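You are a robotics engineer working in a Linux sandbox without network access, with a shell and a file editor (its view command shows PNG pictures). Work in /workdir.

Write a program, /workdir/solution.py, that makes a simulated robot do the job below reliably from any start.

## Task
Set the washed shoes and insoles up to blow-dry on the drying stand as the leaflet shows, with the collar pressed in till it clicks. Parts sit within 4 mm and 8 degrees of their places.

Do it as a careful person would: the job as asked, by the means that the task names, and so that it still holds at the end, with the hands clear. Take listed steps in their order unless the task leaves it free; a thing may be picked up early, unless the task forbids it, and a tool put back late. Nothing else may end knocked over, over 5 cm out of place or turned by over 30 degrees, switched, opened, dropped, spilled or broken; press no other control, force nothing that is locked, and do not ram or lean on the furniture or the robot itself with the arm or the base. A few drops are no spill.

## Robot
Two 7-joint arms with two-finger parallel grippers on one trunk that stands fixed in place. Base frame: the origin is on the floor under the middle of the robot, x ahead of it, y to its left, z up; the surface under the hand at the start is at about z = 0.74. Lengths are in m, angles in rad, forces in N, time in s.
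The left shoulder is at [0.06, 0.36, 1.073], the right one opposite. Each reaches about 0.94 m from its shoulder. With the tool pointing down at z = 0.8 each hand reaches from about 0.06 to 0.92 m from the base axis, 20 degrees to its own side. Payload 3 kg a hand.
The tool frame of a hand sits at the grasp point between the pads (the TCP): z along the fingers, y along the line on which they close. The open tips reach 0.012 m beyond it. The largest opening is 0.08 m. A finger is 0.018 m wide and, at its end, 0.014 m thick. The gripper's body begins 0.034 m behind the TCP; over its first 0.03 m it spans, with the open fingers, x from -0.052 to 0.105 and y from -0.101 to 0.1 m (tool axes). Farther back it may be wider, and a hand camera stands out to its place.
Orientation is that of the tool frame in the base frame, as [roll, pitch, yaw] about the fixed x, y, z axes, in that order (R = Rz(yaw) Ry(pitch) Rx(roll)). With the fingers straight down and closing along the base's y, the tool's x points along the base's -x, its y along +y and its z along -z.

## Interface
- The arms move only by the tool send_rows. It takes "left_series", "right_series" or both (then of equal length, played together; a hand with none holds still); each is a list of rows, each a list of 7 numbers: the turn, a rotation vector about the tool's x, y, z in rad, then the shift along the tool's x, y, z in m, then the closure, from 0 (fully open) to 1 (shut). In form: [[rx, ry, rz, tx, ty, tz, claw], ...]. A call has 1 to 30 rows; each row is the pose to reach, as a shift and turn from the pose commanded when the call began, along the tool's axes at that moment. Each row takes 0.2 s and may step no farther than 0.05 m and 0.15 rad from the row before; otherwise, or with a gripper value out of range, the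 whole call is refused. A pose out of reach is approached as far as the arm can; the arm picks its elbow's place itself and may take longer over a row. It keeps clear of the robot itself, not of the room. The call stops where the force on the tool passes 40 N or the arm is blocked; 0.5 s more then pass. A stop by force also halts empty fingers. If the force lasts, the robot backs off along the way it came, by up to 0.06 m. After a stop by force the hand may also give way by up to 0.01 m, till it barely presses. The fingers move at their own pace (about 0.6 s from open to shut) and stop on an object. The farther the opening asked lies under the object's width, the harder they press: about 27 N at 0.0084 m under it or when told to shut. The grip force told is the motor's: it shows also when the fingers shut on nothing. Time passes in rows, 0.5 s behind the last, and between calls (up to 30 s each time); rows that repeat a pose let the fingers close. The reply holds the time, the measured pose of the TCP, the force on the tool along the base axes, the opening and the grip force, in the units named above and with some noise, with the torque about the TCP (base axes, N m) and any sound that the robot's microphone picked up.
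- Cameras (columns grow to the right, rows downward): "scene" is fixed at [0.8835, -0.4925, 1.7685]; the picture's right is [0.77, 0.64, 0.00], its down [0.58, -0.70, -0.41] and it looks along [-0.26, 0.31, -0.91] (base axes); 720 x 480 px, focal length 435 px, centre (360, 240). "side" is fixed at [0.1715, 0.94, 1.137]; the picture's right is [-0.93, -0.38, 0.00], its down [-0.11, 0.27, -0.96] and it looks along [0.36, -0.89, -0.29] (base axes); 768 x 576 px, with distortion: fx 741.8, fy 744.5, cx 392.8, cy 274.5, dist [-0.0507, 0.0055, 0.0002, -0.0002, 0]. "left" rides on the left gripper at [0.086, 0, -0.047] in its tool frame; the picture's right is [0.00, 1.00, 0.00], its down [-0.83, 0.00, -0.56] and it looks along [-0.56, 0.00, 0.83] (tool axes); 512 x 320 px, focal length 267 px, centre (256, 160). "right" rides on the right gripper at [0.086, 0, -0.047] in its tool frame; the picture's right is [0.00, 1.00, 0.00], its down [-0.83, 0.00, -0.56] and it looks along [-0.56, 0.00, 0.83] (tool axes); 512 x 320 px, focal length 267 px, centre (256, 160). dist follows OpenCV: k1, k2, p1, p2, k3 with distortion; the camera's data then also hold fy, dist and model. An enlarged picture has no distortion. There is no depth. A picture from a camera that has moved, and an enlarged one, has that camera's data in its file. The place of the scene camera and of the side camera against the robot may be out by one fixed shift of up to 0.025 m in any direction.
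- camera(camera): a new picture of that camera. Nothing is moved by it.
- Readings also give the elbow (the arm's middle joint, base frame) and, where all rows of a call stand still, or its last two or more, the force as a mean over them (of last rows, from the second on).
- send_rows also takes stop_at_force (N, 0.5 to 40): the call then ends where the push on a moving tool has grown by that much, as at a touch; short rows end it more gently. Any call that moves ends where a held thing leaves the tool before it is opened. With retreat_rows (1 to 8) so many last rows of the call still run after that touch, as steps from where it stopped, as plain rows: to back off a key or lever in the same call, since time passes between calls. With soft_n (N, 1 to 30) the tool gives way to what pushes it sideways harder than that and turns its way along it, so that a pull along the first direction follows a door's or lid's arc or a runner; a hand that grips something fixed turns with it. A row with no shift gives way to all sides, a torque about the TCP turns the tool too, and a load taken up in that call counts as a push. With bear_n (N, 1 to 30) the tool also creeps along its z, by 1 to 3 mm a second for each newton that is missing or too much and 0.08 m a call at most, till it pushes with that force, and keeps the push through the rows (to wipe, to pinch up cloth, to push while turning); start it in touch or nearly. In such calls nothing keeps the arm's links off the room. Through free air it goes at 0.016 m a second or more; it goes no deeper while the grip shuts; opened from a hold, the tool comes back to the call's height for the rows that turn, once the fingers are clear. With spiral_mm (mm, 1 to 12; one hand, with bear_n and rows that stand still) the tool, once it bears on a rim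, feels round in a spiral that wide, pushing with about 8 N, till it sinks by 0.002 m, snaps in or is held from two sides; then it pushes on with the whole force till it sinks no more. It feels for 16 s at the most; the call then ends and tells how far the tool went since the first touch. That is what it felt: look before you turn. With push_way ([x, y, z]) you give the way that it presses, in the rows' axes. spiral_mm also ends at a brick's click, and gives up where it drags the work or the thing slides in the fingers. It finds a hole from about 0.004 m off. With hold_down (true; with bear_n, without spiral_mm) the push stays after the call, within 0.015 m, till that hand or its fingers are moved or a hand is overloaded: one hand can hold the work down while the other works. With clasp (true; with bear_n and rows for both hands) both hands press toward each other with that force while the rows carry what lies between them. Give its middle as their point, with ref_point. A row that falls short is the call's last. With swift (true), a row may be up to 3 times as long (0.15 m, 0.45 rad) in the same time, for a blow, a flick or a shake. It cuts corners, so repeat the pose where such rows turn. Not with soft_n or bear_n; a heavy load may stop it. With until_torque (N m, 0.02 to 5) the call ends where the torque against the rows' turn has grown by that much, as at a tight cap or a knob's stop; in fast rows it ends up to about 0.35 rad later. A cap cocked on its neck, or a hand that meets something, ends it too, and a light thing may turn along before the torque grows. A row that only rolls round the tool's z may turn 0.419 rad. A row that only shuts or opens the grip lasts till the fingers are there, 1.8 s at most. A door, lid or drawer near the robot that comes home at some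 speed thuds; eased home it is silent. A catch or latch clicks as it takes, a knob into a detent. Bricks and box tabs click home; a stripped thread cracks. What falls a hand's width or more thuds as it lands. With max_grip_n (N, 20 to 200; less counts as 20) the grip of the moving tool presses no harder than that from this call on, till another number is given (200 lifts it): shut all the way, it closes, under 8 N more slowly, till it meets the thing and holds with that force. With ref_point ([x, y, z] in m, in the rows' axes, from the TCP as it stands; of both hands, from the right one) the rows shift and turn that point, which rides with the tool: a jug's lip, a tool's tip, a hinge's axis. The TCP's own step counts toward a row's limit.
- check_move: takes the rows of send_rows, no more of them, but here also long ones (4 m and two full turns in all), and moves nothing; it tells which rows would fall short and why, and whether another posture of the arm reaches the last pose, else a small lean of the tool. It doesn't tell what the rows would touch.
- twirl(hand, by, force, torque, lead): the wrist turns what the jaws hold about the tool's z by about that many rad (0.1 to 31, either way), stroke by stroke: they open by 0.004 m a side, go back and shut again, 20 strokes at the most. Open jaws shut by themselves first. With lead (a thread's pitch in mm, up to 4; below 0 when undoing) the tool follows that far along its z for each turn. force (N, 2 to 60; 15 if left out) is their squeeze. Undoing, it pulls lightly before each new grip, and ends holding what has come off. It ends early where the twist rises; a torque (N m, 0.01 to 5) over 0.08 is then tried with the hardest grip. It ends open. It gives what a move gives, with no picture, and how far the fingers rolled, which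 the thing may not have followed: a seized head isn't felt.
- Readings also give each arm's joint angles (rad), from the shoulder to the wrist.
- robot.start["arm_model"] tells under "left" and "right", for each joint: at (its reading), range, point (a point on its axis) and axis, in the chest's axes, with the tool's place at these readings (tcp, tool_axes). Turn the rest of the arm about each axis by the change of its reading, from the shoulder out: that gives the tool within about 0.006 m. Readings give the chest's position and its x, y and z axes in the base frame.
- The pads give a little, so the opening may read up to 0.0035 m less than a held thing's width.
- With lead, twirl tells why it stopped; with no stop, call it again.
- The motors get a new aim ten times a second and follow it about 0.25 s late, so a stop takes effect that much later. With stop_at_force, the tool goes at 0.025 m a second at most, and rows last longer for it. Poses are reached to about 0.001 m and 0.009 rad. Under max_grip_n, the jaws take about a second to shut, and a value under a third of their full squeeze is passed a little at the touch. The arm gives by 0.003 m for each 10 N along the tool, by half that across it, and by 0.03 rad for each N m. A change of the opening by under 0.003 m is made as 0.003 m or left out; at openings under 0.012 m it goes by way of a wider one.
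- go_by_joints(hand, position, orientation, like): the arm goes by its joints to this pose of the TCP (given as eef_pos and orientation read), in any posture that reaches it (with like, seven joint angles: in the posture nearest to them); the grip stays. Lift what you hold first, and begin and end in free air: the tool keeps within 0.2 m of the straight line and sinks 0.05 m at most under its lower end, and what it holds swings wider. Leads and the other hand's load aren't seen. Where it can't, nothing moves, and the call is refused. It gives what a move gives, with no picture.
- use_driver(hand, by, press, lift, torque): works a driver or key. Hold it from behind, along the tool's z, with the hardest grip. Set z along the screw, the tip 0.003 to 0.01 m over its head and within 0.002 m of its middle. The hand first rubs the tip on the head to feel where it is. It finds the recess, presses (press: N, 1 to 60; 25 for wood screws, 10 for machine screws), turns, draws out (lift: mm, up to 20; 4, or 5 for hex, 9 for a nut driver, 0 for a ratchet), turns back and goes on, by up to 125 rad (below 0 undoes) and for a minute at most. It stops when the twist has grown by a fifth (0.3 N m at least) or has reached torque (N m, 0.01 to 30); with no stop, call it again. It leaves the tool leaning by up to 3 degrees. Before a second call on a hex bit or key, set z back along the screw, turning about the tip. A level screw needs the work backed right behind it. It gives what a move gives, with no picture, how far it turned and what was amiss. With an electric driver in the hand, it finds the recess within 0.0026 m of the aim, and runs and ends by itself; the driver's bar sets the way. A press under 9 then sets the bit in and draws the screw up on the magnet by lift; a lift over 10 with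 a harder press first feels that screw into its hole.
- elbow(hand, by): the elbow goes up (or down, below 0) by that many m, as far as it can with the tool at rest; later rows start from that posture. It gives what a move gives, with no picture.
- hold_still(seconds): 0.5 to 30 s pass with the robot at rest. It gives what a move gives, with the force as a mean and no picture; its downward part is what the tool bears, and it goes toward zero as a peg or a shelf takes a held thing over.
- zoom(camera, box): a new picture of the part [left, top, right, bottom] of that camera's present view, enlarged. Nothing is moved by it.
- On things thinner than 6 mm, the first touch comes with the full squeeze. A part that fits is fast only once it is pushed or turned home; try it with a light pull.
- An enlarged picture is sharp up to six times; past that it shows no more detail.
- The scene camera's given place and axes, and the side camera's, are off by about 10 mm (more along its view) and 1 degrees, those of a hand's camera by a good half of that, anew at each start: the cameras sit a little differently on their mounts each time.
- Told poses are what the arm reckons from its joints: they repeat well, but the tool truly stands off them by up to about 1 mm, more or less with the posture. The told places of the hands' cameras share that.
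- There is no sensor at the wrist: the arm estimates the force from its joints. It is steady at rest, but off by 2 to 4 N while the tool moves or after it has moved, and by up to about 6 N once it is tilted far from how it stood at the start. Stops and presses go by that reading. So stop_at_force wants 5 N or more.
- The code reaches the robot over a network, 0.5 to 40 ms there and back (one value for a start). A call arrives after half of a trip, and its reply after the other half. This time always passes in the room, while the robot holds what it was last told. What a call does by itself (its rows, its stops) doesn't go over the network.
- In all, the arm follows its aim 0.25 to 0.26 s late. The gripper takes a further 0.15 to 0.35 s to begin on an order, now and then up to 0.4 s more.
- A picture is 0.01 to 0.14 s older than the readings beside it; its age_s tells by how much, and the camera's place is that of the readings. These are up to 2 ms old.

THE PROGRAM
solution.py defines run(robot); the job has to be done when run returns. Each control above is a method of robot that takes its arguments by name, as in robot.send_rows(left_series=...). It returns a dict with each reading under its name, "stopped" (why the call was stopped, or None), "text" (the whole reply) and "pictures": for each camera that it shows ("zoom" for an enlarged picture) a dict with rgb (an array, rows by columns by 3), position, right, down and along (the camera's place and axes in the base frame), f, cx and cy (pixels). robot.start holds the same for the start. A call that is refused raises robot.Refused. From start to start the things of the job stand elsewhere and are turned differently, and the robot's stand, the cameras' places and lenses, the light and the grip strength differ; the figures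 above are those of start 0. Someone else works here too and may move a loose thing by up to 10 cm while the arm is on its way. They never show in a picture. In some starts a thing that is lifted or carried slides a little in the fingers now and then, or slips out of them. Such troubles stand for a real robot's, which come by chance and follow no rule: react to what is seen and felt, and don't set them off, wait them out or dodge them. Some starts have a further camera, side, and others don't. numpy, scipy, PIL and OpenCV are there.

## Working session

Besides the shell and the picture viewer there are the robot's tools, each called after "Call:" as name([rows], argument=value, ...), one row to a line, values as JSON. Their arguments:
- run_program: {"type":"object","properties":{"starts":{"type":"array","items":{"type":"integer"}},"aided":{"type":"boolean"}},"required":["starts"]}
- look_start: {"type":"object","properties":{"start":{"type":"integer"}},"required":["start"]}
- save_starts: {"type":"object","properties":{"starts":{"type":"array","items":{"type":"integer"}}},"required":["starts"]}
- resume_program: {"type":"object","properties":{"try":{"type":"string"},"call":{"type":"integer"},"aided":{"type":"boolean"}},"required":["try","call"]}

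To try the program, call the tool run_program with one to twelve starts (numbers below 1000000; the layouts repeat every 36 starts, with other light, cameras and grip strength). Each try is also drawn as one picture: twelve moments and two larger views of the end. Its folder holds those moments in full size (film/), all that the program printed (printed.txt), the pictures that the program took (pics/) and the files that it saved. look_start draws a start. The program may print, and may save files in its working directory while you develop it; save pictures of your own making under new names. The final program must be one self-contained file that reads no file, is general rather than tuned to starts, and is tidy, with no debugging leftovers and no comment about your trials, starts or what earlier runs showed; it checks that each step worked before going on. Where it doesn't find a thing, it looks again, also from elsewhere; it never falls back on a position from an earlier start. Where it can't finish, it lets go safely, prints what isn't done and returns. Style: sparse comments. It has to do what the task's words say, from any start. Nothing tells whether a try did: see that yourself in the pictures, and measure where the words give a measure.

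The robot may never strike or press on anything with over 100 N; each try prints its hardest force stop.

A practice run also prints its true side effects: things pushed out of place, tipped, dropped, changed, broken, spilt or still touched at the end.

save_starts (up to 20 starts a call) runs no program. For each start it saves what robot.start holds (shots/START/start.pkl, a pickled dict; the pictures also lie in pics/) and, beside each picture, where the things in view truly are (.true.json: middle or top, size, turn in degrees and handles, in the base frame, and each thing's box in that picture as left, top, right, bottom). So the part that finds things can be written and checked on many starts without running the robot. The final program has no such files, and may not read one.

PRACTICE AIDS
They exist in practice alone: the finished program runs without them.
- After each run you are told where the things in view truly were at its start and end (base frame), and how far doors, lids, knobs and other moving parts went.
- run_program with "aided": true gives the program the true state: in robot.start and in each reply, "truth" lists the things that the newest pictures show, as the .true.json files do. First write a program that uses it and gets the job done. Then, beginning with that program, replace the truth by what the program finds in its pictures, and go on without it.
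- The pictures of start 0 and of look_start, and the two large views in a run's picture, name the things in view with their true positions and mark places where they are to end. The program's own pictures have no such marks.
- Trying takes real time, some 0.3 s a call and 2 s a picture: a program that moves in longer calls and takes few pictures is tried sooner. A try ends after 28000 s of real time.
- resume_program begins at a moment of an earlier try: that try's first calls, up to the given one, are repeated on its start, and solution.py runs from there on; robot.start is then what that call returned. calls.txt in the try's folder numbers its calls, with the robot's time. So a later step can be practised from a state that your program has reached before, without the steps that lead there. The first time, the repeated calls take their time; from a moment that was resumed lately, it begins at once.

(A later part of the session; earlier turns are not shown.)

```bash
cd /workdir; cat src/d_things.py src/e_find.py
```

```text
# ---------------------------------------------------------------- the things and how to hold them

class Grasp:
    """A spare grasp serves to pick up what has fallen over, but not to seat it; a close one crowds the camera."""

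    def __init__(self, T, width, play, cost, spare=False):
        self.T, self.width, self.cost, self.spare = T, width, cost, spare
        self.opening, self.close = min(width + 2 * play, WIDE), False


def grasps(point, width, play, pitches=(0,), rolls=(0,), yaws=(0,), frame=np.eye(4), cost=0, per=(15, 15)):
    """Grasps from above in the frame, closing along its y, with the camera on either side."""
    return [Grasp(shift(*point) @ frame @ turn(z=yaw) @ turn(x=roll) @ turn(y=pitch) @ DOWN @ turn(z=flip), width, play,
                  cost + (pitch / per[0]) ** 2 + (roll / per[1]) ** 2)
            for yaw, roll, pitch, flip in itertools.product(yaws, rolls, pitches, (0, 180))]


def around(point, width, frame=np.eye(4), backs=(0,), pitches=range(0, 360, 15), yaws=(0,), cost=3):
    """Spare grasps from all round the closing line, with the pads drawn back by these amounts."""
    return [Grasp(g.T @ shift(z=-back), width, 9, cost + back / 3, True)
            for g in grasps(point, width, 9, pitches, yaws=yaws, frame=frame) for back in backs]


class Kind:
    """cue is the colour that gives a thing away, and needs the least score of a sighting."""

    def __init__(self, name, count, mesh, cue, needs, candidates=(), spins=1, rests=(np.eye(4),), trust=1):
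        self.name, self.count, self.mesh, self.cue, self.rests, self.trust = name, count, mesh, cue, rests, trust
        self.needs, self.marks, self.alike, self.reversals = needs, mesh.marks(cue), [np.eye(4)], []
        self.round, self.candidates = spins > 4, candidates
        self.twins = np.array([turn(z=360 * k / spins) for k in range(spins)])
        for grasp in candidates:
            grasp.close = length(mesh.cloud - apply(grasp.T, CAMERA[:3, 3])).min() < 38
            grasp.cost += 1.5 * grasp.close

    @functools.cache
    def holds(self, spare=False):
        """The grasps that leave room for the thing itself, with or without the spare ones."""
        return [g for g in self.candidates if g.spare <= spare and self.admits(g.T, g.opening)]

    def admits(self, T, opening):
        return all(hand_gap(apply(inv(T @ shift(z=-back)), self.mesh.cloud), opening) > 1.2 for back in (0, 8, 20))

    def misfit(self, A, B):
        """Distance of the middles (mm) and angle (degrees) between two poses.

        Turns that don't show are left out, and an insole's lean in its slot counts for little.
        """
        angle = min(apart(A, B @ twin)[1] for twin in self.twins)
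        if self.round:
            angle = np.degrees(np.arccos(min(dot(A[:3, 2], B[:3, 2]), 1)))
        offset = apply(inv(B) @ A, self.mesh.centre) - self.mesh.centre
        return length(offset * (1, 0.4 if self is INSOLE else 1, 1)), angle

    def differ(self, A, B):
        distance, angle = self.misfit(A, B)
        return distance > 6 or angle > 12


class Thing:
    def __init__(self, kind, T):
        self.kind, self.mesh, self.T = kind, kind.mesh, T

    @property
    def middle(self):
        return apply(self.T, self.mesh.centre)

    @property
    def level(self):
        """The upright frame at the thing's origin that heads the way its x does."""
        return shift(*self.T[:3, 3]) @ turn(z=heading_of(self.T))

    @property
    def on_edge(self):
        return self.kind is INSOLE and self.T[2, 2] > 0.95

    @property
    def spread(self):
        """How it may be off where it rests."""
        if self.on_edge:
            return np.array([30, 30, 0, 0.15, 0, 0.5])
        if self.kind is DRYER or max(dot(self.T[2, :3], rest[2, :3]) for rest in self.kind.rests) < 0.9999:
            return LOOSE
        return SLIDING * (1, 1, 1, 1, 1, not self.kind.round)


def span(limit, step):
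    return np.arange(-limit, limit + 1, step)


STAND = Kind('stand', 1, stand_mesh(), 't', 0.9)
LEAFLET = Kind('leaflet', 1, leaflet_mesh(), 'c', 0.65, trust=0.02)
RACK = Kind('insole rack', 1, rack_mesh(), 'd', 0.65, spins=2)
HOLDER = Kind('dryer holder', 1, holder_mesh(), 'd', 0.8, spins=4)
SHOE = Kind('shoe', 2, shoe_mesh(), 'g', 0.8,
            grasps((14, 0, 40), 51.5, 10, span(30, 15), span(10, 10), per=(15, 6))
            + around((-35, 0, 16), 66) + around((-50, 0, 18), 36, turn(x=90)), trust=0.2)
INSOLE = Kind('insole', 2, insole_mesh(), 'n', 0.7,
              [g for x, z in ((30, 48), (10, 39), (-15, 34), (-35, 33))
               for rise in (0, 10) for g in grasps((x, 0, z + rise), 4, 8, span(30, 15), cost=(x / 20) ** 2 + rise)]
              + [g for x in (-45, -30) for g in around((x, 0, 20.6), 41.2, turn(x=90), (6, 11.3), (0, 180))]
              + around((-15, 0, 20), 4, backs=(12,), pitches=range(45, 316, 15)) + around((62, 0, 42), 4),
              rests=(shift(z=1.95) @ turn(x=90), shift(z=1.95) @ turn(x=-90)))
JOINER = Kind('joiner', 2, joiner_mesh(), 'k', 0.95,
              grasps((0, 0, 53), 20, 9, span(45, 15), per=(10, 10))
              + [g for z, width in ((53, 20), (31, 29), (9, 20))
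                 for g in around((0, 0, z), width, backs=(0, 6), pitches=range(30, 181, 15))]
              + around((0, 0, 31), 62, turn(x=90), (0, 4), (0,), cost=10), spins=24)
SPOUT = Kind('spout', 2, spout_mesh(), 'b', 0.85,
             grasps((17, 0, 47), 22, 9, span(45, 15), span(40, 10), per=(10, 10))
             + around((37.5, 0, 20), 28, backs=(6,), pitches=span(45, 15), yaws=(-30, 0, 30))
             + around((37.5, 0, 12), 28, turn(z=90), (0, 6)) + around((-40.6, 0, 18), 22, turn(z=90), (0, 6))
             + around((-20, 0, 46), 22, turn(x=90), (0, 6)) + around((-20, 0, 46), 22))
CARTRIDGE = Kind('cartridge', 1, cartridge_mesh(), 'l', 0.95,
                 grasps((0, 0, 22), 5.8, 8, span(20, 10), per=(10, 10))
                 + around((0, 0, 22), 5.8, pitches=span(45, 15))
                 + around((0, 0, 22), 19.6, pitches=span(45, 15), yaws=(90,))
                 + [g for back, pitches in ((10.3, (0,)), (12.8, (-15, 15)), (15.3, (-30, 30)))
                    for g in around((0, 0, 3), 44.2, backs=(back,), pitches=pitches, yaws=range(0, 180, 20))]
                 + around((0, 0, 3), 44.2, backs=(0, 8), pitches=range(60, 301, 20), yaws=range(0, 180, 20)), spins=2)
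COLLAR = Kind('collar', 1, collar_mesh(), 'o', 0.95,
              grasps((0, 0, 30), 56, 9, span(45, 15), per=(10, 10))
              + around((0, 0, 24), 56, backs=(0, 8), pitches=range(45, 181, 15)), spins=24)
DRYER = Kind('dryer', 1, dryer_mesh(), 'p', 0.9,
             grasps((0, 0, 112), 56.4, 10, span(45, 15), span(30, 15), yaws=(-20, 0, 20))
             + [g for side in (-1, 1) for rise in (0, -15, -30, -45) for yaw in span(20, 10)
                for g in grasps((0, 0, 65), 51.5, 9, (side * (90 - rise),), frame=turn(z=90 + yaw), per=(90, 90),
                                cost=(yaw / 12) ** 2 + (rise / 20) ** 2)]
             + [g for z, width in ((65, 51.5), (112, 56.4)) for side in (-90, 90) for g in around(
                 (0, 0, z), width, turn(z=90), (7,), side + span(45, 15), span(27, 9))]
             + [g for roll in (-110, -90, -70, 70, 90, 110)
                for g in around((75, 0, 97), 34.5, turn(x=roll, y=-3.75), (0, 6), span(45, 15), cost=12)]
             + around((0, 0, 15), 40, backs=(0, 6), pitches=range(60, 181, 20), yaws=range(0, 360, 30), cost=20),
             rests=(shift(z=19.5) @ turn(84.9, 6.1), shift(z=19.5) @ turn(-84.9, 6.1)))
CARTRIDGE.alike = [turn(z=yaw) for yaw in range(0, 180, 30)]
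DRYER.alike = [turn(z=yaw) for yaw in (0, -6, 6, -12, 12, -20, 20, -30, 30)]
SPOUT.alike = [shift(37.5) @ turn(z=yaw) @ shift(-37.5) for yaw in (0, -10, 10)]
SPOUT.reversals = [shift(-3.1) @ turn(z=180)]
LEAFLET.alike = [shift(x, y) for x in span(20, 20) for y in span(16, 16)]
RACK.alike = [shift(y=y) @ turn(z=yaw) for y in (-4, 0, 4) for yaw in (-3, 0, 3)]
KINDS = (LEAFLET, STAND, HOLDER, RACK, SHOE, INSOLE, SPOUT, CARTRIDGE, COLLAR, DRYER, JOINER)


class Seat:
    """A place for a kind of thing on a base.

    depth is how far the thing sinks in, push how hard it is pressed home and sag how it settles when let go.
    """

    def __init__(self, kind, x, y, z, depth=0, push=0, leeway=(3.4, 7), sag=np.eye(4)):
        self.kind, self.local, self.depth, self.push, self.sag = kind, shift(x, y, z), depth, push, sag
        self.leeway = np.array(leeway)


DROOP = shift(37.5, 0, -8.6) @ turn(y=-4) @ shift(-37.5, 0, 8.6)
LIST = shift(20) @ turn(y=1.8) @ shift(-20)
STEPS = [[Seat(SHOE, -60, y, 12, leeway=(2.3, 2.5)) for y in (-44, 44)],
         [Seat(INSOLE, -60.3, y, 12, 20, leeway=(2.2, 10)) for y in (-102.4, 102.4)],
         [Seat(JOINER, 68, y, 18, 24, 10) for y in (-44, 44)],
         [Seat(SPOUT, 30.5, y, 56, 24, 10, (2.2, 1.6), DROOP) for y in (-44, 44)],
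         [Seat(CARTRIDGE, 132, 0, 18, 24, 6, (3, 5))],
         [Seat(COLLAR, 132, 0, 34, 8, 25)],
         [Seat(DRYER, 132, 0, 46, 28, 8, (2, 4), LIST)]]
SEATS = [seat for seats in STEPS for seat in seats]
COVERS = dict(zip(STEPS[2] + STEPS[4], STEPS[3] + STEPS[5]))
IN_HOLDER = Seat(DRYER, 0, 0, 7, 29, sag=LIST)
IN_COLLAR = Seat(DRYER, 132, 0, 46, 28, sag=LIST)
IN_RACK = [Seat(INSOLE, -3, y, 10, 20) for y in (-20, 20)]
SPINS = np.array([turn(z=yaw) for yaw in range(0, 360, 15)])


# ---------------------------------------------------------------- finding things

# Per colour letter: log red/green, log blue/green and log brightness against the grey table, then their spreads.
PALETTE = {'w': (0, 0, 0, 0.025, 0.025, 0.45), 'c': (0.045, -0.05, 0.2, 0.02, 0.025, 0.4),
           'k': (-0.02, 0.01, -1.1, 0.06, 0.05, 0.45), 'n': (-0.08, 0.1, -1, 0.04, 0.04, 0.4),
           'f': (-0.05, 0.07, -0.3, 0.025, 0.025, 0.3), 't': (-0.19, 0.04, -0.3, 0.05, 0.025, 0.5),
           'b': (-0.22, 0.2, -0.35, 0.05, 0.04, 0.5), 'g': (-0.42, -0.19, -0.7, 0.15, 0.06, 0.4),
           'l': (-0.31, -0.95, -0.45, 0.09, 0.35, 0.5), 'y': (0.28, -1.1, -0.5, 0.06, 0.3, 0.4),
           'o': (0.77, -0.75, -0.75, 0.22, 0.28, 0.6), 'd': (0.24, -0.33, -0.35, 0.05, 0.1, 0.5),
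           'p': (0.19, 0.03, 0.15, 0.045, 0.04, 0.5)}
LETTERS = {letter: k for k, letter in enumerate(PALETTE)} | {'m': 0, 'h': 11}
RANDOM = np.random.default_rng(1)


def white_of(views):
    logs = np.log(np.vstack([view.rgb[::4, ::4].reshape(-1, 3) for view in views]) + 4.0)
    return np.median(logs - logs.mean(1, keepdims=True), 0) + np.median(logs)


def colours_of(view):
    """For each colour letter, how much each pixel belongs to it; grey counts for more where it shows edges."""
    if view.colours is None:
        r, g, b = (np.log(cv2.GaussianBlur(view.rgb.astype(np.float32), (0, 0), 0.8) + 4)
                   - view.arm.white.astype(np.float32)).transpose(2, 0, 1)
        features = r - g, b - g, (r + g + b) / 3
        odds = np.array([(1 + sum(((f - m) / s) ** 2 for f, m, s in zip(features, row, row[3:])) / 12) ** -7.5
                         / np.prod(row[3:]) ** 0.5 for row in PALETTE.values()], np.float32)
        odds /= odds.sum(0) + 1e-3
        slope = np.hypot(*np.gradient(view.smooth.mean(2)))
        busy = np.clip(cv2.GaussianBlur(np.minimum(slope, 0.25), (0, 0), view.f / 120) * 10 - 0.55, 0, 1)
        odds[LETTERS['n']] += odds[2] * np.clip(-2 * features[2] - 2, 0, 0.9)
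        grey, square = odds[:3].sum(0), np.ones((int(view.f / 14),) * 2)
        odds[:3] = ((grey - odds[2] * (1 - busy)) * (0.4 + 0.6 * busy),
                    cv2.morphologyEx(np.minimum(1.3 * odds[1] + 0.4 * odds[0], 1) * busy, cv2.MORPH_CLOSE, square),
                    np.maximum(odds[2], grey * np.clip(2 * cv2.morphologyEx(features[2], cv2.MORPH_BLACKHAT, square)
                                                       - 0.3, 0, 1)))
        view.colours = (odds * 255).astype(np.uint8)
    return view.colours


def cover(view, mesh, T):
    """The pixels that the mesh covers, with a small margin."""
    mask = np.zeros(view.rgb.shape[:2], np.uint8)
    corners = apply(T, mesh.triangles)
    pixels = view.project(corners[(apply(inv(view.T), corners)[..., 2] > 10).all(1)])[0]
    for triangle in pixels[(pixels.max(1) > 0).all(1) & (pixels.min(1) < view.size).all(1)]:
        cv2.fillConvexPoly(mask, triangle.astype(np.int32), 1)
    return cv2.dilate(mask, np.ones((5, 5))) > 0


def table_edges(views):
    """Where the grey top ends at the front and on the left, or None where the views don't tell."""
    def edge(steps, points):
        grey, seen = 0, 0
        for view in views:
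            pixels, inside = view.project(points)
            inside &= (pixels[..., 1] < 225) | (abs(pixels[..., 0] - view.centre[0]) < 60)
            grey += (inside * (sample(view.smooth, pixels)[..., 2] ** 2 > 0.5 * np.exp(view.arm.white[2]))
                     * (sample(colours_of(view)[0], pixels) > 70)).sum(1)
            seen += inside.sum(1)
        ends = np.flatnonzero((seen > 10) & (grey < 0.35 * seen))
        return steps[ends[0]] if len(ends) else None

    xs, ys = np.arange(400, 100, -5.0), np.arange(540, 850, 5.0)
    return (edge(xs, np.array([[(x, y, 0) for y in range(100, 560, 8)] for x in xs])),
            edge(ys, np.array([[(x, y, 0) for x in range(400, 1000, 8)] for y in ys])))


def tell_ends(thing, views, others):
    """Turns a joiner's model end for end if the views show the dark disc at its other end."""
    def darkness(view, T):
        top = apply(T, (0, 0, 62.3))
        way = view.T[:3, 3] - top
        scale = view.f / length(way)
        rings = view.project(top)[0] + scale * np.multiply.outer((1.5, 9, 12, 18, 24), SPINS[:, :2, 0])
        light = 2 * np.log(sample(view.smooth, rings).mean(2))
        weight = max(dot(unit(way), T[:3, 2]) - 0.35, 0) * min(scale, 1) * view.sees(top[None], others)[0]
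        return weight * (np.percentile(light[1:], 75) - np.median(light[0]) - 0.5)

    over = thing.T @ shift(z=62) @ turn(x=180)
    if thing.kind is JOINER and sum(darkness(view, over) - darkness(view, thing.T) for view in views) > 0.06:
        log('FLIP')
        thing.T = over


class Clues:
    """The colours in some views, as far as the things already known don't account for them."""

    def __init__(self, views, known, table):
        self.views, self.known, self.table = views, [], table
        self.maps = [np.pad(colours_of(view) / np.float32(127.5) - 1, ((0, 0), (1, 1), (1, 1))) for view in views]
        for view, maps in zip(views, self.maps):
            maps[LETTERS['d'], maps[LETTERS['n']] > -0.3] = 0
            for mesh, T in view.hands:
                maps[:, 1:-1, 1:-1][:, cover(view, mesh, T)] = 0
        for thing in known:
            self.add(thing)

    def add(self, thing):
        self.known.append(thing)
        letters = PALETTE if thing.kind is LEAFLET else {'w', 'c', *thing.mesh.colours}
        own = [LETTERS[letter] for letter in letters]
        for view, maps in zip(self.views, self.maps):
            mask = cover(view, thing.mesh, thing.T)
            values = np.maximum(maps[:, rows + 1, columns + 1], 0)
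            values[LETTERS['n']] *= 'k' not in letters or values[LETTERS['k']] == 0
            values[own] = 0
            maps[:, rows + 1, columns + 1] = values
            fringe = np.pad(cv2.dilate(mask.astype(np.uint8), np.ones((9, 9))), 1) > 0
            maps[0, fringe] = np.minimum(maps[0, fringe], 0)

    def agreement(self, kind, poses, unseen=0.15, count=None):
        """How well the colours agree with each pose, from -1 to 1; unseen is the weight of spots that don't show."""
        spots, normals, letters = (part[:count] for part in kind.marks)
        total, weight = 0, 0.1 * len(spots)
        for view, maps in zip(self.views, self.maps):
            local = (inv(view.T) @ poses).astype(np.float32)
            points = local[:, :3, :3] @ spots.T + local[:, :3, 3:]
            depth = np.maximum(points[:, 2], 40)
            facing = np.maximum(-np.einsum('nik,nik->nk', local[:, :3, :3] @ normals.T, points), 0) * 350 / depth ** 2
            u, v = (np.clip(points[:, k] * view.f / depth + view.centre[k] + 1, 0, view.size[k] + 1).astype(int)
                    for k in (0, 1))
            values = maps[[LETTERS[letter] for letter in letters], v, u] * (points[:, 2] > 40)
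            total += (values * np.minimum(facing, 2)).sum(1)
            weight += (np.where(values == 0, unseen, 1) * np.minimum(facing, 2)).sum(1)
        return total / weight

    def guesses(self, kind, cue, turns):
        """Poses on the table that each put a spot of the cue colour on a pixel of that colour."""
        rays = []
        for view, maps in zip(self.views, self.maps):
            pixels = np.argwhere(maps[LETTERS[cue]] > 0.4)[:, ::-1] - 0.5
            ways = np.c_[(pixels - view.centre) / view.f, np.ones(len(pixels))] @ view.T[:3, :3].T
            ways = -ways[ways[:, 2] < -0.3] / ways[ways[:, 2] < -0.3, 2:]
            rays.append(np.c_[view.T[:3, 3] + ways * view.T[2, 3], -ways])
        rays = np.vstack(rays)
        rays = rays[self.table.holds(rays[:, :3] + 25 * rays[:, 3:]) & (rays[:, 0] > self.table.front + 10)]
        if not len(rays):
            return turns[:0]
        rays = RANDOM.choice(rays, len(turns))
        spots, _, letters = kind.marks
        spots, share = spots[letters == cue], RANDOM.random((len(turns), 1))
        spots = share * RANDOM.choice(spots, len(turns)) + (1 - share) * spots.mean(0)
        spots = np.einsum('nij,nj->ni', turns[:, :3, :3], spots)
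        poses = turns.copy()
        poses[:, :3, 3] = rays[:, :3] + rays[:, 3:] * (spots[:, 2:] + turns[:, 2:3, 3]) - spots
        return poses

    def climb(self, kind, poses, free):
        """Improves the most promising poses at random; returns the best ones with their agreement."""
        scores = np.concatenate([self.agreement(kind, poses[k:k + 1000], 0.6, 150) for k in range(0, len(poses), 1000)])
        centre = shift(*kind.mesh.centre)
        freedom = np.array([1, 1, 0.6 * free, free, free, float(kind is not LEAFLET)])
        freedom *= np.repeat([kind.mesh.radius, 1.3], 3)
        for keep, size in ((70, 0.2), (50, 0.15), (40, 0.1), (30, 0.07), (20, 0.05), (14, 0.03), (14, 0.02)):
            for _ in range(1 + 2 * free):
                best = np.argsort(-scores)
                cells = np.c_[poses[best, :2, 3] / 2 / size / freedom[0], poses[best, :3, 2] / 0.5,
                              poses[best, :3, 0] / 0.5 * (not kind.round)].round()
                best = best[np.sort(np.unique(cells, axis=0, return_index=True)[1])[:keep]]
                steps = RANDOM.normal(size=(len(best), 12, 6)) * size * freedom
                steps[:, 0] = 0
                trials = np.repeat(poses[best, None] @ centre, 12, 1).reshape(-1, 4, 4)
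                trials[:, :3, :3] = Rotation.from_rotvec(steps.reshape(-1, 6)[:, 3:]).as_matrix() @ trials[:, :3, :3]
                trials[:, :3, 3] += steps.reshape(-1, 6)[:, :3]
                trials = trials @ inv(centre)
                trials[:, 2, 3] += free * np.maximum(-kind.mesh.lowest(trials), 0)
                results = self.agreement(kind, trials, 0.6, 6000 // keep + 80).reshape(-1, 12)
                poses, scores = trials[results.argmax(1) + 12 * np.arange(len(best))], results.max(1)
        return poses[np.argsort(-scores)], -np.sort(-scores)

    def best_views(self, thing):
        def worth(view):
            return view.project(apply(thing.T, thing.kind.marks[0]))[1].mean() / length(view.T[:3, 3] - thing.middle)
        return sorted(self.views, key=worth)[-4:]

    def choose(self, kind, poses, free=False):
        """The thing, at one of the poses or near it, that fits best by colour and edges, and how well it does."""
        choice, tried = (-1, None), []
        if len(poses):
            poses, scores = self.climb(kind, poses, free)
            for T in poses[scores > 0.4 * scores[0]]:
                if len(tried) < 6 and all(kind.differ(T, other) for other in tried):
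                    tried.append(T)
                    choice = max(choice, self.refine(Thing(kind, T), free), key=first)
        for changes in (kind.reversals, kind.alike) if choice[1] else ():
            choice = max([choice, *(self.refine(Thing(kind, choice[1].T @ T), free) for T in changes)], key=first)
        return choice

    def refine(self, thing, free=False):
        views = self.best_views(thing)
        for reaches in ((9, 6, 4, 3), (4, 2.5, 2, 1.5)):
            found = fit(thing, views, self.known, reaches, LOOSE if free else thing.spread)
        tell_ends(thing, views, self.known)
        if any(other.kind is thing.kind and length(other.middle - thing.middle) < 20 for other in self.known):
            return -1, thing
        if not self.table.holds(thing.middle, 10):
            return -1, thing
        return found + self.agreement(thing.kind, thing.T[None])[0], thing

    def search(self, kind, fallen=False):
        """Looks for a thing that rests as it usually does or, if fallen, in any way at all."""
        if fallen:
            turns = np.tile(np.eye(4), (12000, 1, 1))
            downs = RANDOM.choice(kind.mesh.sides, len(turns), p=kind.mesh.side_shares)
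            downs = unit(downs + RANDOM.choice([0, 0.1, 0.6], (len(turns), 1)) * RANDOM.normal(size=downs.shape))
            across = unit(np.cross(downs, RANDOM.normal(size=downs.shape)))
            turns[:, :3, :3] = np.stack([across, np.cross(across, downs), -downs], 1)
            turns[:, 2, 3] = RANDOM.choice([0, 0, 0, 12, 42], len(turns)) - kind.mesh.lowest(turns)
        else:
            yaws = [-90] if kind is LEAFLET else range(0, 360, 5)
            turns = RANDOM.choice([turn(z=yaw) @ rest for yaw in yaws for rest in kind.rests], 2500)
        cue = 'w' if fallen and kind is JOINER else kind.cue
        return self.choose(kind, self.guesses(kind, cue, turns), fallen)

    def racked(self, rack, slots):
        """The insoles that stand in these slots of the rack, each with how well it fits."""
        def attempt(ends):
            pair = [Thing(INSOLE, rack.T @ shift(0, y, 10) @ turn(z=end)) for y, end in zip(slots, ends)]
            for reaches in ((6, 4, 3), (3, 2, 1.5)):
                found = [fit(thing, self.best_views(thing), self.known + [t for t in pair if t is not thing], reaches,
                             (4, 0.5, 0, 0.1, 0, 0.02)) for thing in pair]
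            return [(share + self.agreement(INSOLE, thing.T[None])[0], thing) for share, thing in zip(found, pair)]

        return max(map(attempt, itertools.product((0, 180), repeat=len(slots))), key=lambda a: sum(c[0] for c in a))
```

```bash
cd /workdir; sed -n 1,420p src/g_job.py
```

```text
# ---------------------------------------------------------------- knowing where things are

NEAR = (14, 25)
ROUGHLY = (7, 14)
LEANS = np.array([shift(z=5) @ turn(x=lean) @ shift(z=-5) for lean in (-5, 0, 5)])
FINGERTIPS = np.array([spin @ turn(y=tilt) @ shift(-10 * (tilt > 0), 0, 12) @ DOWN @ turn(z=flip)
                       for spin in SPINS[::2] for tilt in (0, 25, 45) for flip in (0, 90, 180, 270)])
NUDGES = np.array([(0, 0), (0, 5), (0, -5), (5, 0), (-5, 0), (7, 7), (7, -7), (-7, 7), (-7, -7)])


class Scene:
    """The arms, the things on the table and the ways to keep track of them.

    built_in holds the seats of the parts that later ones cover; they are known by the stand's place.
    lost holds the things that were last forgotten, as a hint where to look for them.
    """

    def __init__(self, robot):
        self.sounds = []
        self.arms = {side: Arm(robot, side, self.sounds) for side in SIDES}
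        self.table, self.things, self.built_in = Table(), [], {}
        self.setbacks, self.aim, self.lost = [], None, []
        for side, arm in self.arms.items():
            arm.partner = self.arms[other_side(side)]

    def all(self, kind):
        return [thing for thing in self.things if thing.kind is kind]

    def others(self, *things):
        return [other for other in self.things if other not in things]

    def held(self):
        return [arm.held for arm in self.arms.values() if arm.held]

    def missing(self):
        return [kind for kind in KINDS if len(self.all(kind)) < kind.count]

    def forget(self, thing):
        self.things.remove(thing)
        self.lost = [thing, *self.lost[:3]]

    def headroom(self):
        """The height up to which there may be things that aren't known."""
        return max(({LEAFLET: 265, DRYER: 190}.get(kind, 80) for kind in self.missing()), default=0)

    def room(self, *without):
        return Room(self.others(*without), self.table, self.headroom(), self.setbacks)

    def present(self, *without):
        """The room with the arms where they are now."""
        hands = {side: (arm.T, arm.gap) for side, arm in self.arms.items()}
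        return Room(self.others(*without), self.table, self.headroom(), self.setbacks, hands)

    @property
    def stand(self):
        return self.all(STAND)[0]

    def sitter(self, seat, leeway):
        """The thing that rests within the leeway (mm, degrees) of the seat, if any."""
        home = self.stand.T @ seat.local @ seat.sag
        for thing in self.others(*self.held()):
            if thing.kind is seat.kind and np.less(seat.kind.misfit(thing.T, home), leeway).all():
                return thing

    def go(self, arm, T):
        """Takes the hand to T in stretches, shorter ones near the wall, and sets the elbow right between them."""
        room = self.present(arm.held)
        poses = room.route(arm, T)
        while True:
            elbows = posture(arm.side, np.array([arm.T, *poses[:10]]))[2]
            stretch = int(np.clip((elbows[:, 1].min() - self.table.right - 110) / 18, 3, 10))
            if abs(arm.joints[2]) > 0.035 * stretch and room.gap(arm.side, arm.T, arm.gap, arm.load) > 16:
                arm.unwind()
            if not poses:
                return
            stretch = 3 if abs(arm.joints[2]) > 0.5 else stretch
            arm.follow(poses[:stretch])
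            poses = poses[stretch:]

    def go_look(self, arm, T):
        """Takes an empty hand as far towards a viewpoint as it gets."""
        arm.opening = WIDE
        try:
            self.go(arm, T)
        except Slip:
            raise
        except Mishap as mishap:
            log('LOOK', mishap)
            self.setbacks.append((arm.side, T))
            self.back_off(arm)

    def back_off(self, arm):
        """Draws an empty hand gently out of whatever it is in."""
        if not arm.held and self.present().gap(arm.side, arm.T, WIDE) < 12:
            back = arm.T @ shift(z=-50)
            arm.play(between(arm.T, back if back[2, 3] > arm.T[2, 3] else shift(z=20) @ back, 12, 6), stop_at_force=15)

    def park(self, arm):
        if apart(arm.T, PARK[arm.side])[0] > 20:
            self.go(arm, PARK[arm.side])

    def use(self, side):
        self.park(self.arms[side].partner)
        return self.arms[side]

    def views(self, side, spots, distance, headings=(None,)):
        """Pictures of those spots that the hand can get a look at."""
        arm, views = self.use(side), []
        for spot, heading in itertools.product(spots, headings):
            T = self.room().viewpoint(side, np.array(spot, float), distance, heading)[1]
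            if T is not None:
                self.go_look(arm, T)
                views.append(arm.picture())
        return views

    def overview(self, side, offset=0):
        sign = 1 if side == 'left' else -1
        spots = [(x + offset, sign * (y + offset), 0) for x, y in ((470, 130), (820, 130), (820, 400), (470, 400))]
        return self.views(side, spots, 430)

    def glances(self, spot, distance=300):
        """Pictures of the spot from three sides, by the empty hand that gets there best."""
        options = []
        for side in SIDES:
            cost, T = self.room().viewpoint(side, spot, distance)
            if T is not None and not self.arms[side].held:
                options.append((cost + length(T[:3, 3] - self.arms[side].T[:3, 3]) / 300, side, heading_of(T @ DOWN)))
        if not options:
            return []
        _, side, yaw = min(options)
        return self.views(side, [spot], distance, yaw + np.array([-65, 0, 65]))

    def survey(self):
        """Measures the table, finds the things and sets the hands' cameras right."""
        views, arms = [], list(self.arms.values())
        for arm in arms:
            own = self.overview(arm.side)
            arm.white = white_of(own)
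            locate_fingers(arm, own)
            if arm.side == 'left':
                self.table.measure(own)
            views += own
        self.find(views, (LEAFLET, STAND))
        if self.all(STAND):
            calibrate(arms, [self.stand], views, (8, 6, 4, 3, 2))
        self.find(views)
        self.seek(views, False)
        for side, headings in (('right', (-50, 20, 90)), ('left', (-90, -20, 50))):
            views += self.views(side, [self.stand.middle], 330, headings)
        calibrate(arms, [self.stand], views, (6, 4, 3))
        for arm in arms:
            locate_fingers(arm, views)
        calibrate(arms, self.things, views, (6, 4, 2.5, 1.5, 1.5))
        for spout in self.all(SPOUT):
            clues = Clues(views, self.others(spout), self.table)
            own, reverse = (clues.refine(Thing(SPOUT, T))[0] for T in (spout.T, spout.T @ SPOUT.reversals[0]))
            log('ends', round(own, 2), round(reverse, 2))
            if reverse > own - 0.18:
                self.inspect(spout)
        self.seek(views, False)

    def sightings(self, clues, kind, fallen):
        """The best guesses at one more thing of the kind, with their scores."""
        found = [clues.search(kind)] if fallen or kind is not INSOLE else []
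        for rack in self.all(RACK) if kind is INSOLE else ():
            found += clues.racked(rack, [y for y in (-20, 20) if all(
                length(apply(rack.T, (0, y, 41)) - insole.middle) > 15 for insole in self.all(INSOLE))])
        for holder in self.all(HOLDER) if kind is DRYER else ():
            found.append(clues.choose(kind, holder.T @ IN_HOLDER.local @ SPINS))
        found += [clues.refine(Thing(kind, t.T), t.spread is LOOSE) for t in self.lost if t.kind is kind]
        if fallen and kind.candidates:
            if self.all(STAND):
                seats = np.array([self.stand.T @ seat.local @ seat.sag for seat in SEATS if seat.kind is kind])
                found += [clues.refine(Thing(kind, T @ alike)) for T in seats for alike in kind.alike]
            score, thing = clues.search(kind, True)
            found.append((score - 0.15, thing))
        return found

    def find(self, views, kinds=KINDS, fallen=False):
        """Adds the missing things that the views show."""
        clues = Clues(views, self.others(*self.held()), self.table)
        for kind in kinds:
            misses = 0
            while kind in self.missing() and misses < 2:
                score, thing = max(self.sightings(clues, kind, fallen), key=first, default=(0, None))
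                log('find', kind.name, round(score, 2), thing and six(thing.T))
                if score < kind.needs:
                    misses += 1
                else:
                    self.things.append(thing)
                    clues.add(thing)

    def seek(self, views, fallen=True):
        """Looks over the whole table, and again from other places, as long as something is missing."""
        for offset in (-40, 50, 0):
            if not self.missing():
                return
            for side in SIDES:
                if not self.arms[side].held:
                    views = views[-10:] + self.overview(side, offset)
            self.find(views, fallen=fallen or not offset)
        if self.missing():
            raise Stuck(f'the {self.missing()[0].name} cannot be found')

    def track(self, thing, views, spread=None):
        """Fits the thing anew, with whatever is seated on it, and returns the share of its outline that is found."""
        riders = {self.sitter(seat, NEAR) for seat in SEATS} - {None} if thing.kind is STAND else ()
        before, level, others = thing.T, thing.level, self.others(thing)
        if spread is None:
            spread = SLIDING if thing.spread is LOOSE and len(views) < 2 else thing.spread
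        starts = [before, *level @ LEANS] if thing.on_edge else before @ thing.kind.alike
        found = best_fit(thing, views, others, starts, spread)
        if found < 0.88 and spread[1] and not thing.on_edge:
            starts = [shift(*level[:2, :2] @ nudge) @ thing.T for nudge in NUDGES]
            found = best_fit(thing, views, others, starts, spread, enough=0.88)
        tell_ends(thing, views, others)
        for rider in riders:
            rider.T = thing.T @ inv(before) @ rider.T
        return found

    def update(self, views):
        """Corrects the things that the views show well and forgets those that are gone."""
        for thing in self.others(*self.held(), *self.all(LEAFLET), *self.built_in):
            spots, others = apply(thing.T, thing.kind.marks[0]), self.others(thing)
            good = [view for view in views if length(view.T[:3, 3] - thing.middle) < 520
                    and view.project(spots)[1].mean() > (0.95 if thing.kind is DRYER else 0.6)
                    and len(view.outline(thing, others)[0]) > 25]
            if len(good) > 1 and self.track(thing, good) < 0.42:
                self.forget(thing)

    def inspect(self, thing):
        """Finds the thing anew in close pictures."""
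        views = self.glances(thing.middle, 150 + thing.mesh.radius)
        self.forget(thing)
        self.find(views, [thing.kind], True)

    def review(self, spot):
        """Takes a fresh look around the spot and finds whatever is no longer where it was."""
        if not self.missing():
            self.built_in = {thing: seat for thing, seat in self.built_in.items() if self.sitter(COVERS[seat], NEAR)}
        views = self.glances(spot)
        self.update(views)
        if self.missing():
            known = list(self.things)
            self.find(views, fallen=True)
            self.seek(views)
            for thing in self.others(*known):
                self.inspect(thing)
            for thing, seat in self.built_in.items() if self.all(STAND) else ():
                thing.T = self.stand.T @ seat.local


# ---------------------------------------------------------------- the job

def slides(tool, grip, drops, tilts, sides):
    """Poses to which a held thing may have slid and turned between the pads, the likeliest first."""
    down = -tool[2, :3] * (1, 0, 1)
    aside = np.cross(down, (0, 1, 0))
    tries = itertools.product((0, 7, 14, 21, -7, 29)[:drops], (0, -9, 9, -18, 18, -28, 28, -38, 38)[:tilts],
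                              (0, -9, 9)[:sides])
    return [tool @ shift(*(drop * down + x * aside)) @ turn(y=tilt) @ inv(grip)
            for drop, tilt, x in sorted(tries, key=np.linalg.norm)]


class Placing:
    """One attempt to carry the held thing to where and to leave it there.

    short is how far that pose lies above the seat, depth how far the thing is then sunk in, and slack how far from
    that pose it counts as arrived.
    watched tells whether the other hand has a view from the side; it is None until that hand is called.
    """

    def __init__(self, job, arm, stop, where):
        self.job, self.arm, self.thing, self.seat, self.base = job, arm, arm.held, stop.seat, stop.base
        self.local, self.watched = inv(self.frame) @ where, None
        self.short = max(self.local[2, 3] - stop.seat.local[2, 3], 0) if stop.seat else 0
        self.depth = stop.seat.depth - self.short if stop.seat else 0
        self.way = where[:3, 2] if self.depth else UP
        self.slack = 4 if self.thing.kind is COLLAR else 6 if self.depth else 9

    @property
    def frame(self):
        return self.base.T if self.base else np.eye(4)

    def above(self, height):
        return shift(*(height * self.way)) @ self.frame @ self.local @ self.arm.grip

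    @property
    def left(self):
        return dot(self.arm.T[:3, 3] - self.above(0)[:3, 3], self.way)

    @property
    def on_rim(self):
        return self.left > self.depth - 4 > 0

    def check_room(self):
        arm, T = self.arm, self.above(0)
        if self.job.room(self.thing).gap(arm.side, T, arm.gap) < -2 or np.isinf(strain(arm.side, T)):
            raise Mishap(f'the {self.thing.kind.name} has turned too far in the fingers')

    def check_base(self):
        """Corrects the base's place as far as the hand's camera shows it."""
        base = self.base
        if base:
            view = self.arm.picture()
            shown = len(view.outline(base, self.job.others(base))[0])
            if shown > 80 and self.job.track(base, [view], (2, 2, 0, 0, 0, 0.006)) < 0.45:
                raise Mishap(f'the {base.kind.name} is not where it was', base)

    def side_view(self):
        """The other hand's picture. An insole is free along its slot, so the slot is measured in it as well."""
        view = self.arm.partner.picture(self.thing, 35)
        if self.thing.kind is INSOLE and self.base:
            self.job.track(self.base, [view], (2, 0, 0, 0, 0, 0))
        return view

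    def measure(self):
        self.job.check_grip(self.arm)
        if self.arm.unsure and self.watched is None:
            self.watched = self.job.call_helper(self.arm)
        if self.watched:
            self.job.look_across(self.arm, self.side_view())
        self.check_room()

    def bear(self, force, **options):
        self.arm.play([self.arm.T] * 8, bear_n=force, push_way=(-self.way @ self.arm.T[:3, :3]).tolist(), **options)

    def rise(self, by):
        self.arm.line(shift(*(by * self.way)) @ self.arm.T, 8)

    def aim(self, height):
        self.check_base()
        self.measure()
        if self.arm.feel(self.above(height), 12):
            raise Jam(f'the {self.thing.kind.name} met something on its way down')
        self.arm.settle(self.above(height))

    def lower(self):
        """Feels its way down, slowest at the rim, and gives way to the sides where it sticks; True if it arrives."""
        if not (self.on_rim and self.arm.feel(self.above(self.depth - 4), 6, 1)):
            self.arm.feel(self.above(0 if self.short > 1 else -3), 7)
        log('touch: left', round(self.left, 1))
        if self.left > 3:
            self.measure()
        before = np.inf
        while self.depth and self.slack - 1 < self.left < before - 2:
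            before = self.left
            self.bear(9, soft_n=5)
            log('bear: left', round(self.left, 1), 'off', six(inv(self.above(self.left)) @ self.arm.T))
        return abs(self.left) < self.slack

    def realign(self):
        """Lines the thing up anew as the other hand sees it, but does not pull out what has entered and may cling."""
        if self.on_rim:
            self.rise(4)
        self.arm.unsure = True
        self.check_base()
        self.measure()
        self.arm.feel(self.above(self.left), 15)
        return self.lower()

    def feel_round(self):
        """Searches for the opening in a spiral and goes on down from where it is found."""
        if not self.on_rim or self.thing.kind is INSOLE:
            return False
        self.bear(9, spiral_mm=3)
        log('spiral: left', round(self.left, 1), 'off', six(inv(self.above(self.left)) @ self.arm.T))
        self.local[:2, 3] = (inv(self.frame) @ self.thing.T)[:2, 3]
        return abs(self.left) < self.slack or not self.on_rim and self.lower()

    def sink(self):
        """An insole that went in leaning may jump when let go, so it is straightened and lowered if there is room."""
        arm, home, room = self.arm, self.frame @ self.seat.local, self.job.room(self.thing)
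        lean = np.degrees(np.arcsin((inv(home) @ self.thing.T)[2, 1]))
        for rise, angle in itertools.product((0, 2, 4), np.linspace(np.copysign(5.5, lean), lean, 4)):
            T = home @ shift(z=10 + rise) @ turn(x=angle) @ shift(z=-10) @ arm.grip
            if np.isfinite(strain(arm.side, T)) and room.gap(arm.side, T, arm.gap) > 0:
                log('SINK', rise, angle)
                arm.feel(T, 9)
                return

    def carry(self):
        arm, thing, depth = self.arm, self.thing, self.depth
        self.job.aim = arm.side, self.above(0)
        self.check_room()
        if np.less(apart(thing.T, self.frame @ self.local), NEAR).all() and self.left < 4:
            arm.settle(shift(z=2) @ arm.T)
            heights = [2]
        else:
            self.job.lift(arm)
            self.job.go(arm, self.above(depth + 35))
            heights = [depth + 12, depth + (12 if thing.kind is INSOLE else 5)]
        try:
            for height in heights:
                self.aim(height)
            if not (self.lower() or depth and (self.realign() or self.feel_round())):
                raise Jam(f'the {thing.kind.name} does not go down into its place')
        except Mishap:
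            if arm.held and self.left < depth + 20:
                self.rise(depth + 20 - self.left)
            raise

    def release(self, opening):
        """Presses the thing home, lets go and looks at how it sits."""
        arm, thing, seat = self.arm, self.thing, self.seat
        if seat and seat.push > 7:
            self.bear(seat.push)
        if seat in SEATS[-2:] and not self.job.clicked:
            self.bear(30)
        if self.short > 1 and thing.kind is INSOLE:
            self.sink()
        log('put: left', round(self.left, 1))
        arm.held = None
        thing.T = self.frame @ (seat.local @ turn(z=heading_of(self.local)) @ seat.sag if seat else self.local)
        arm.open(min(opening, arm.gap + 12))
        arm.line(arm.T @ shift(z=-STANDOFF), 12)
        self.check_base()
        self.job.watch(thing, [arm.picture(thing), self.side_view()] if self.watched else [arm.picture(thing)])
```

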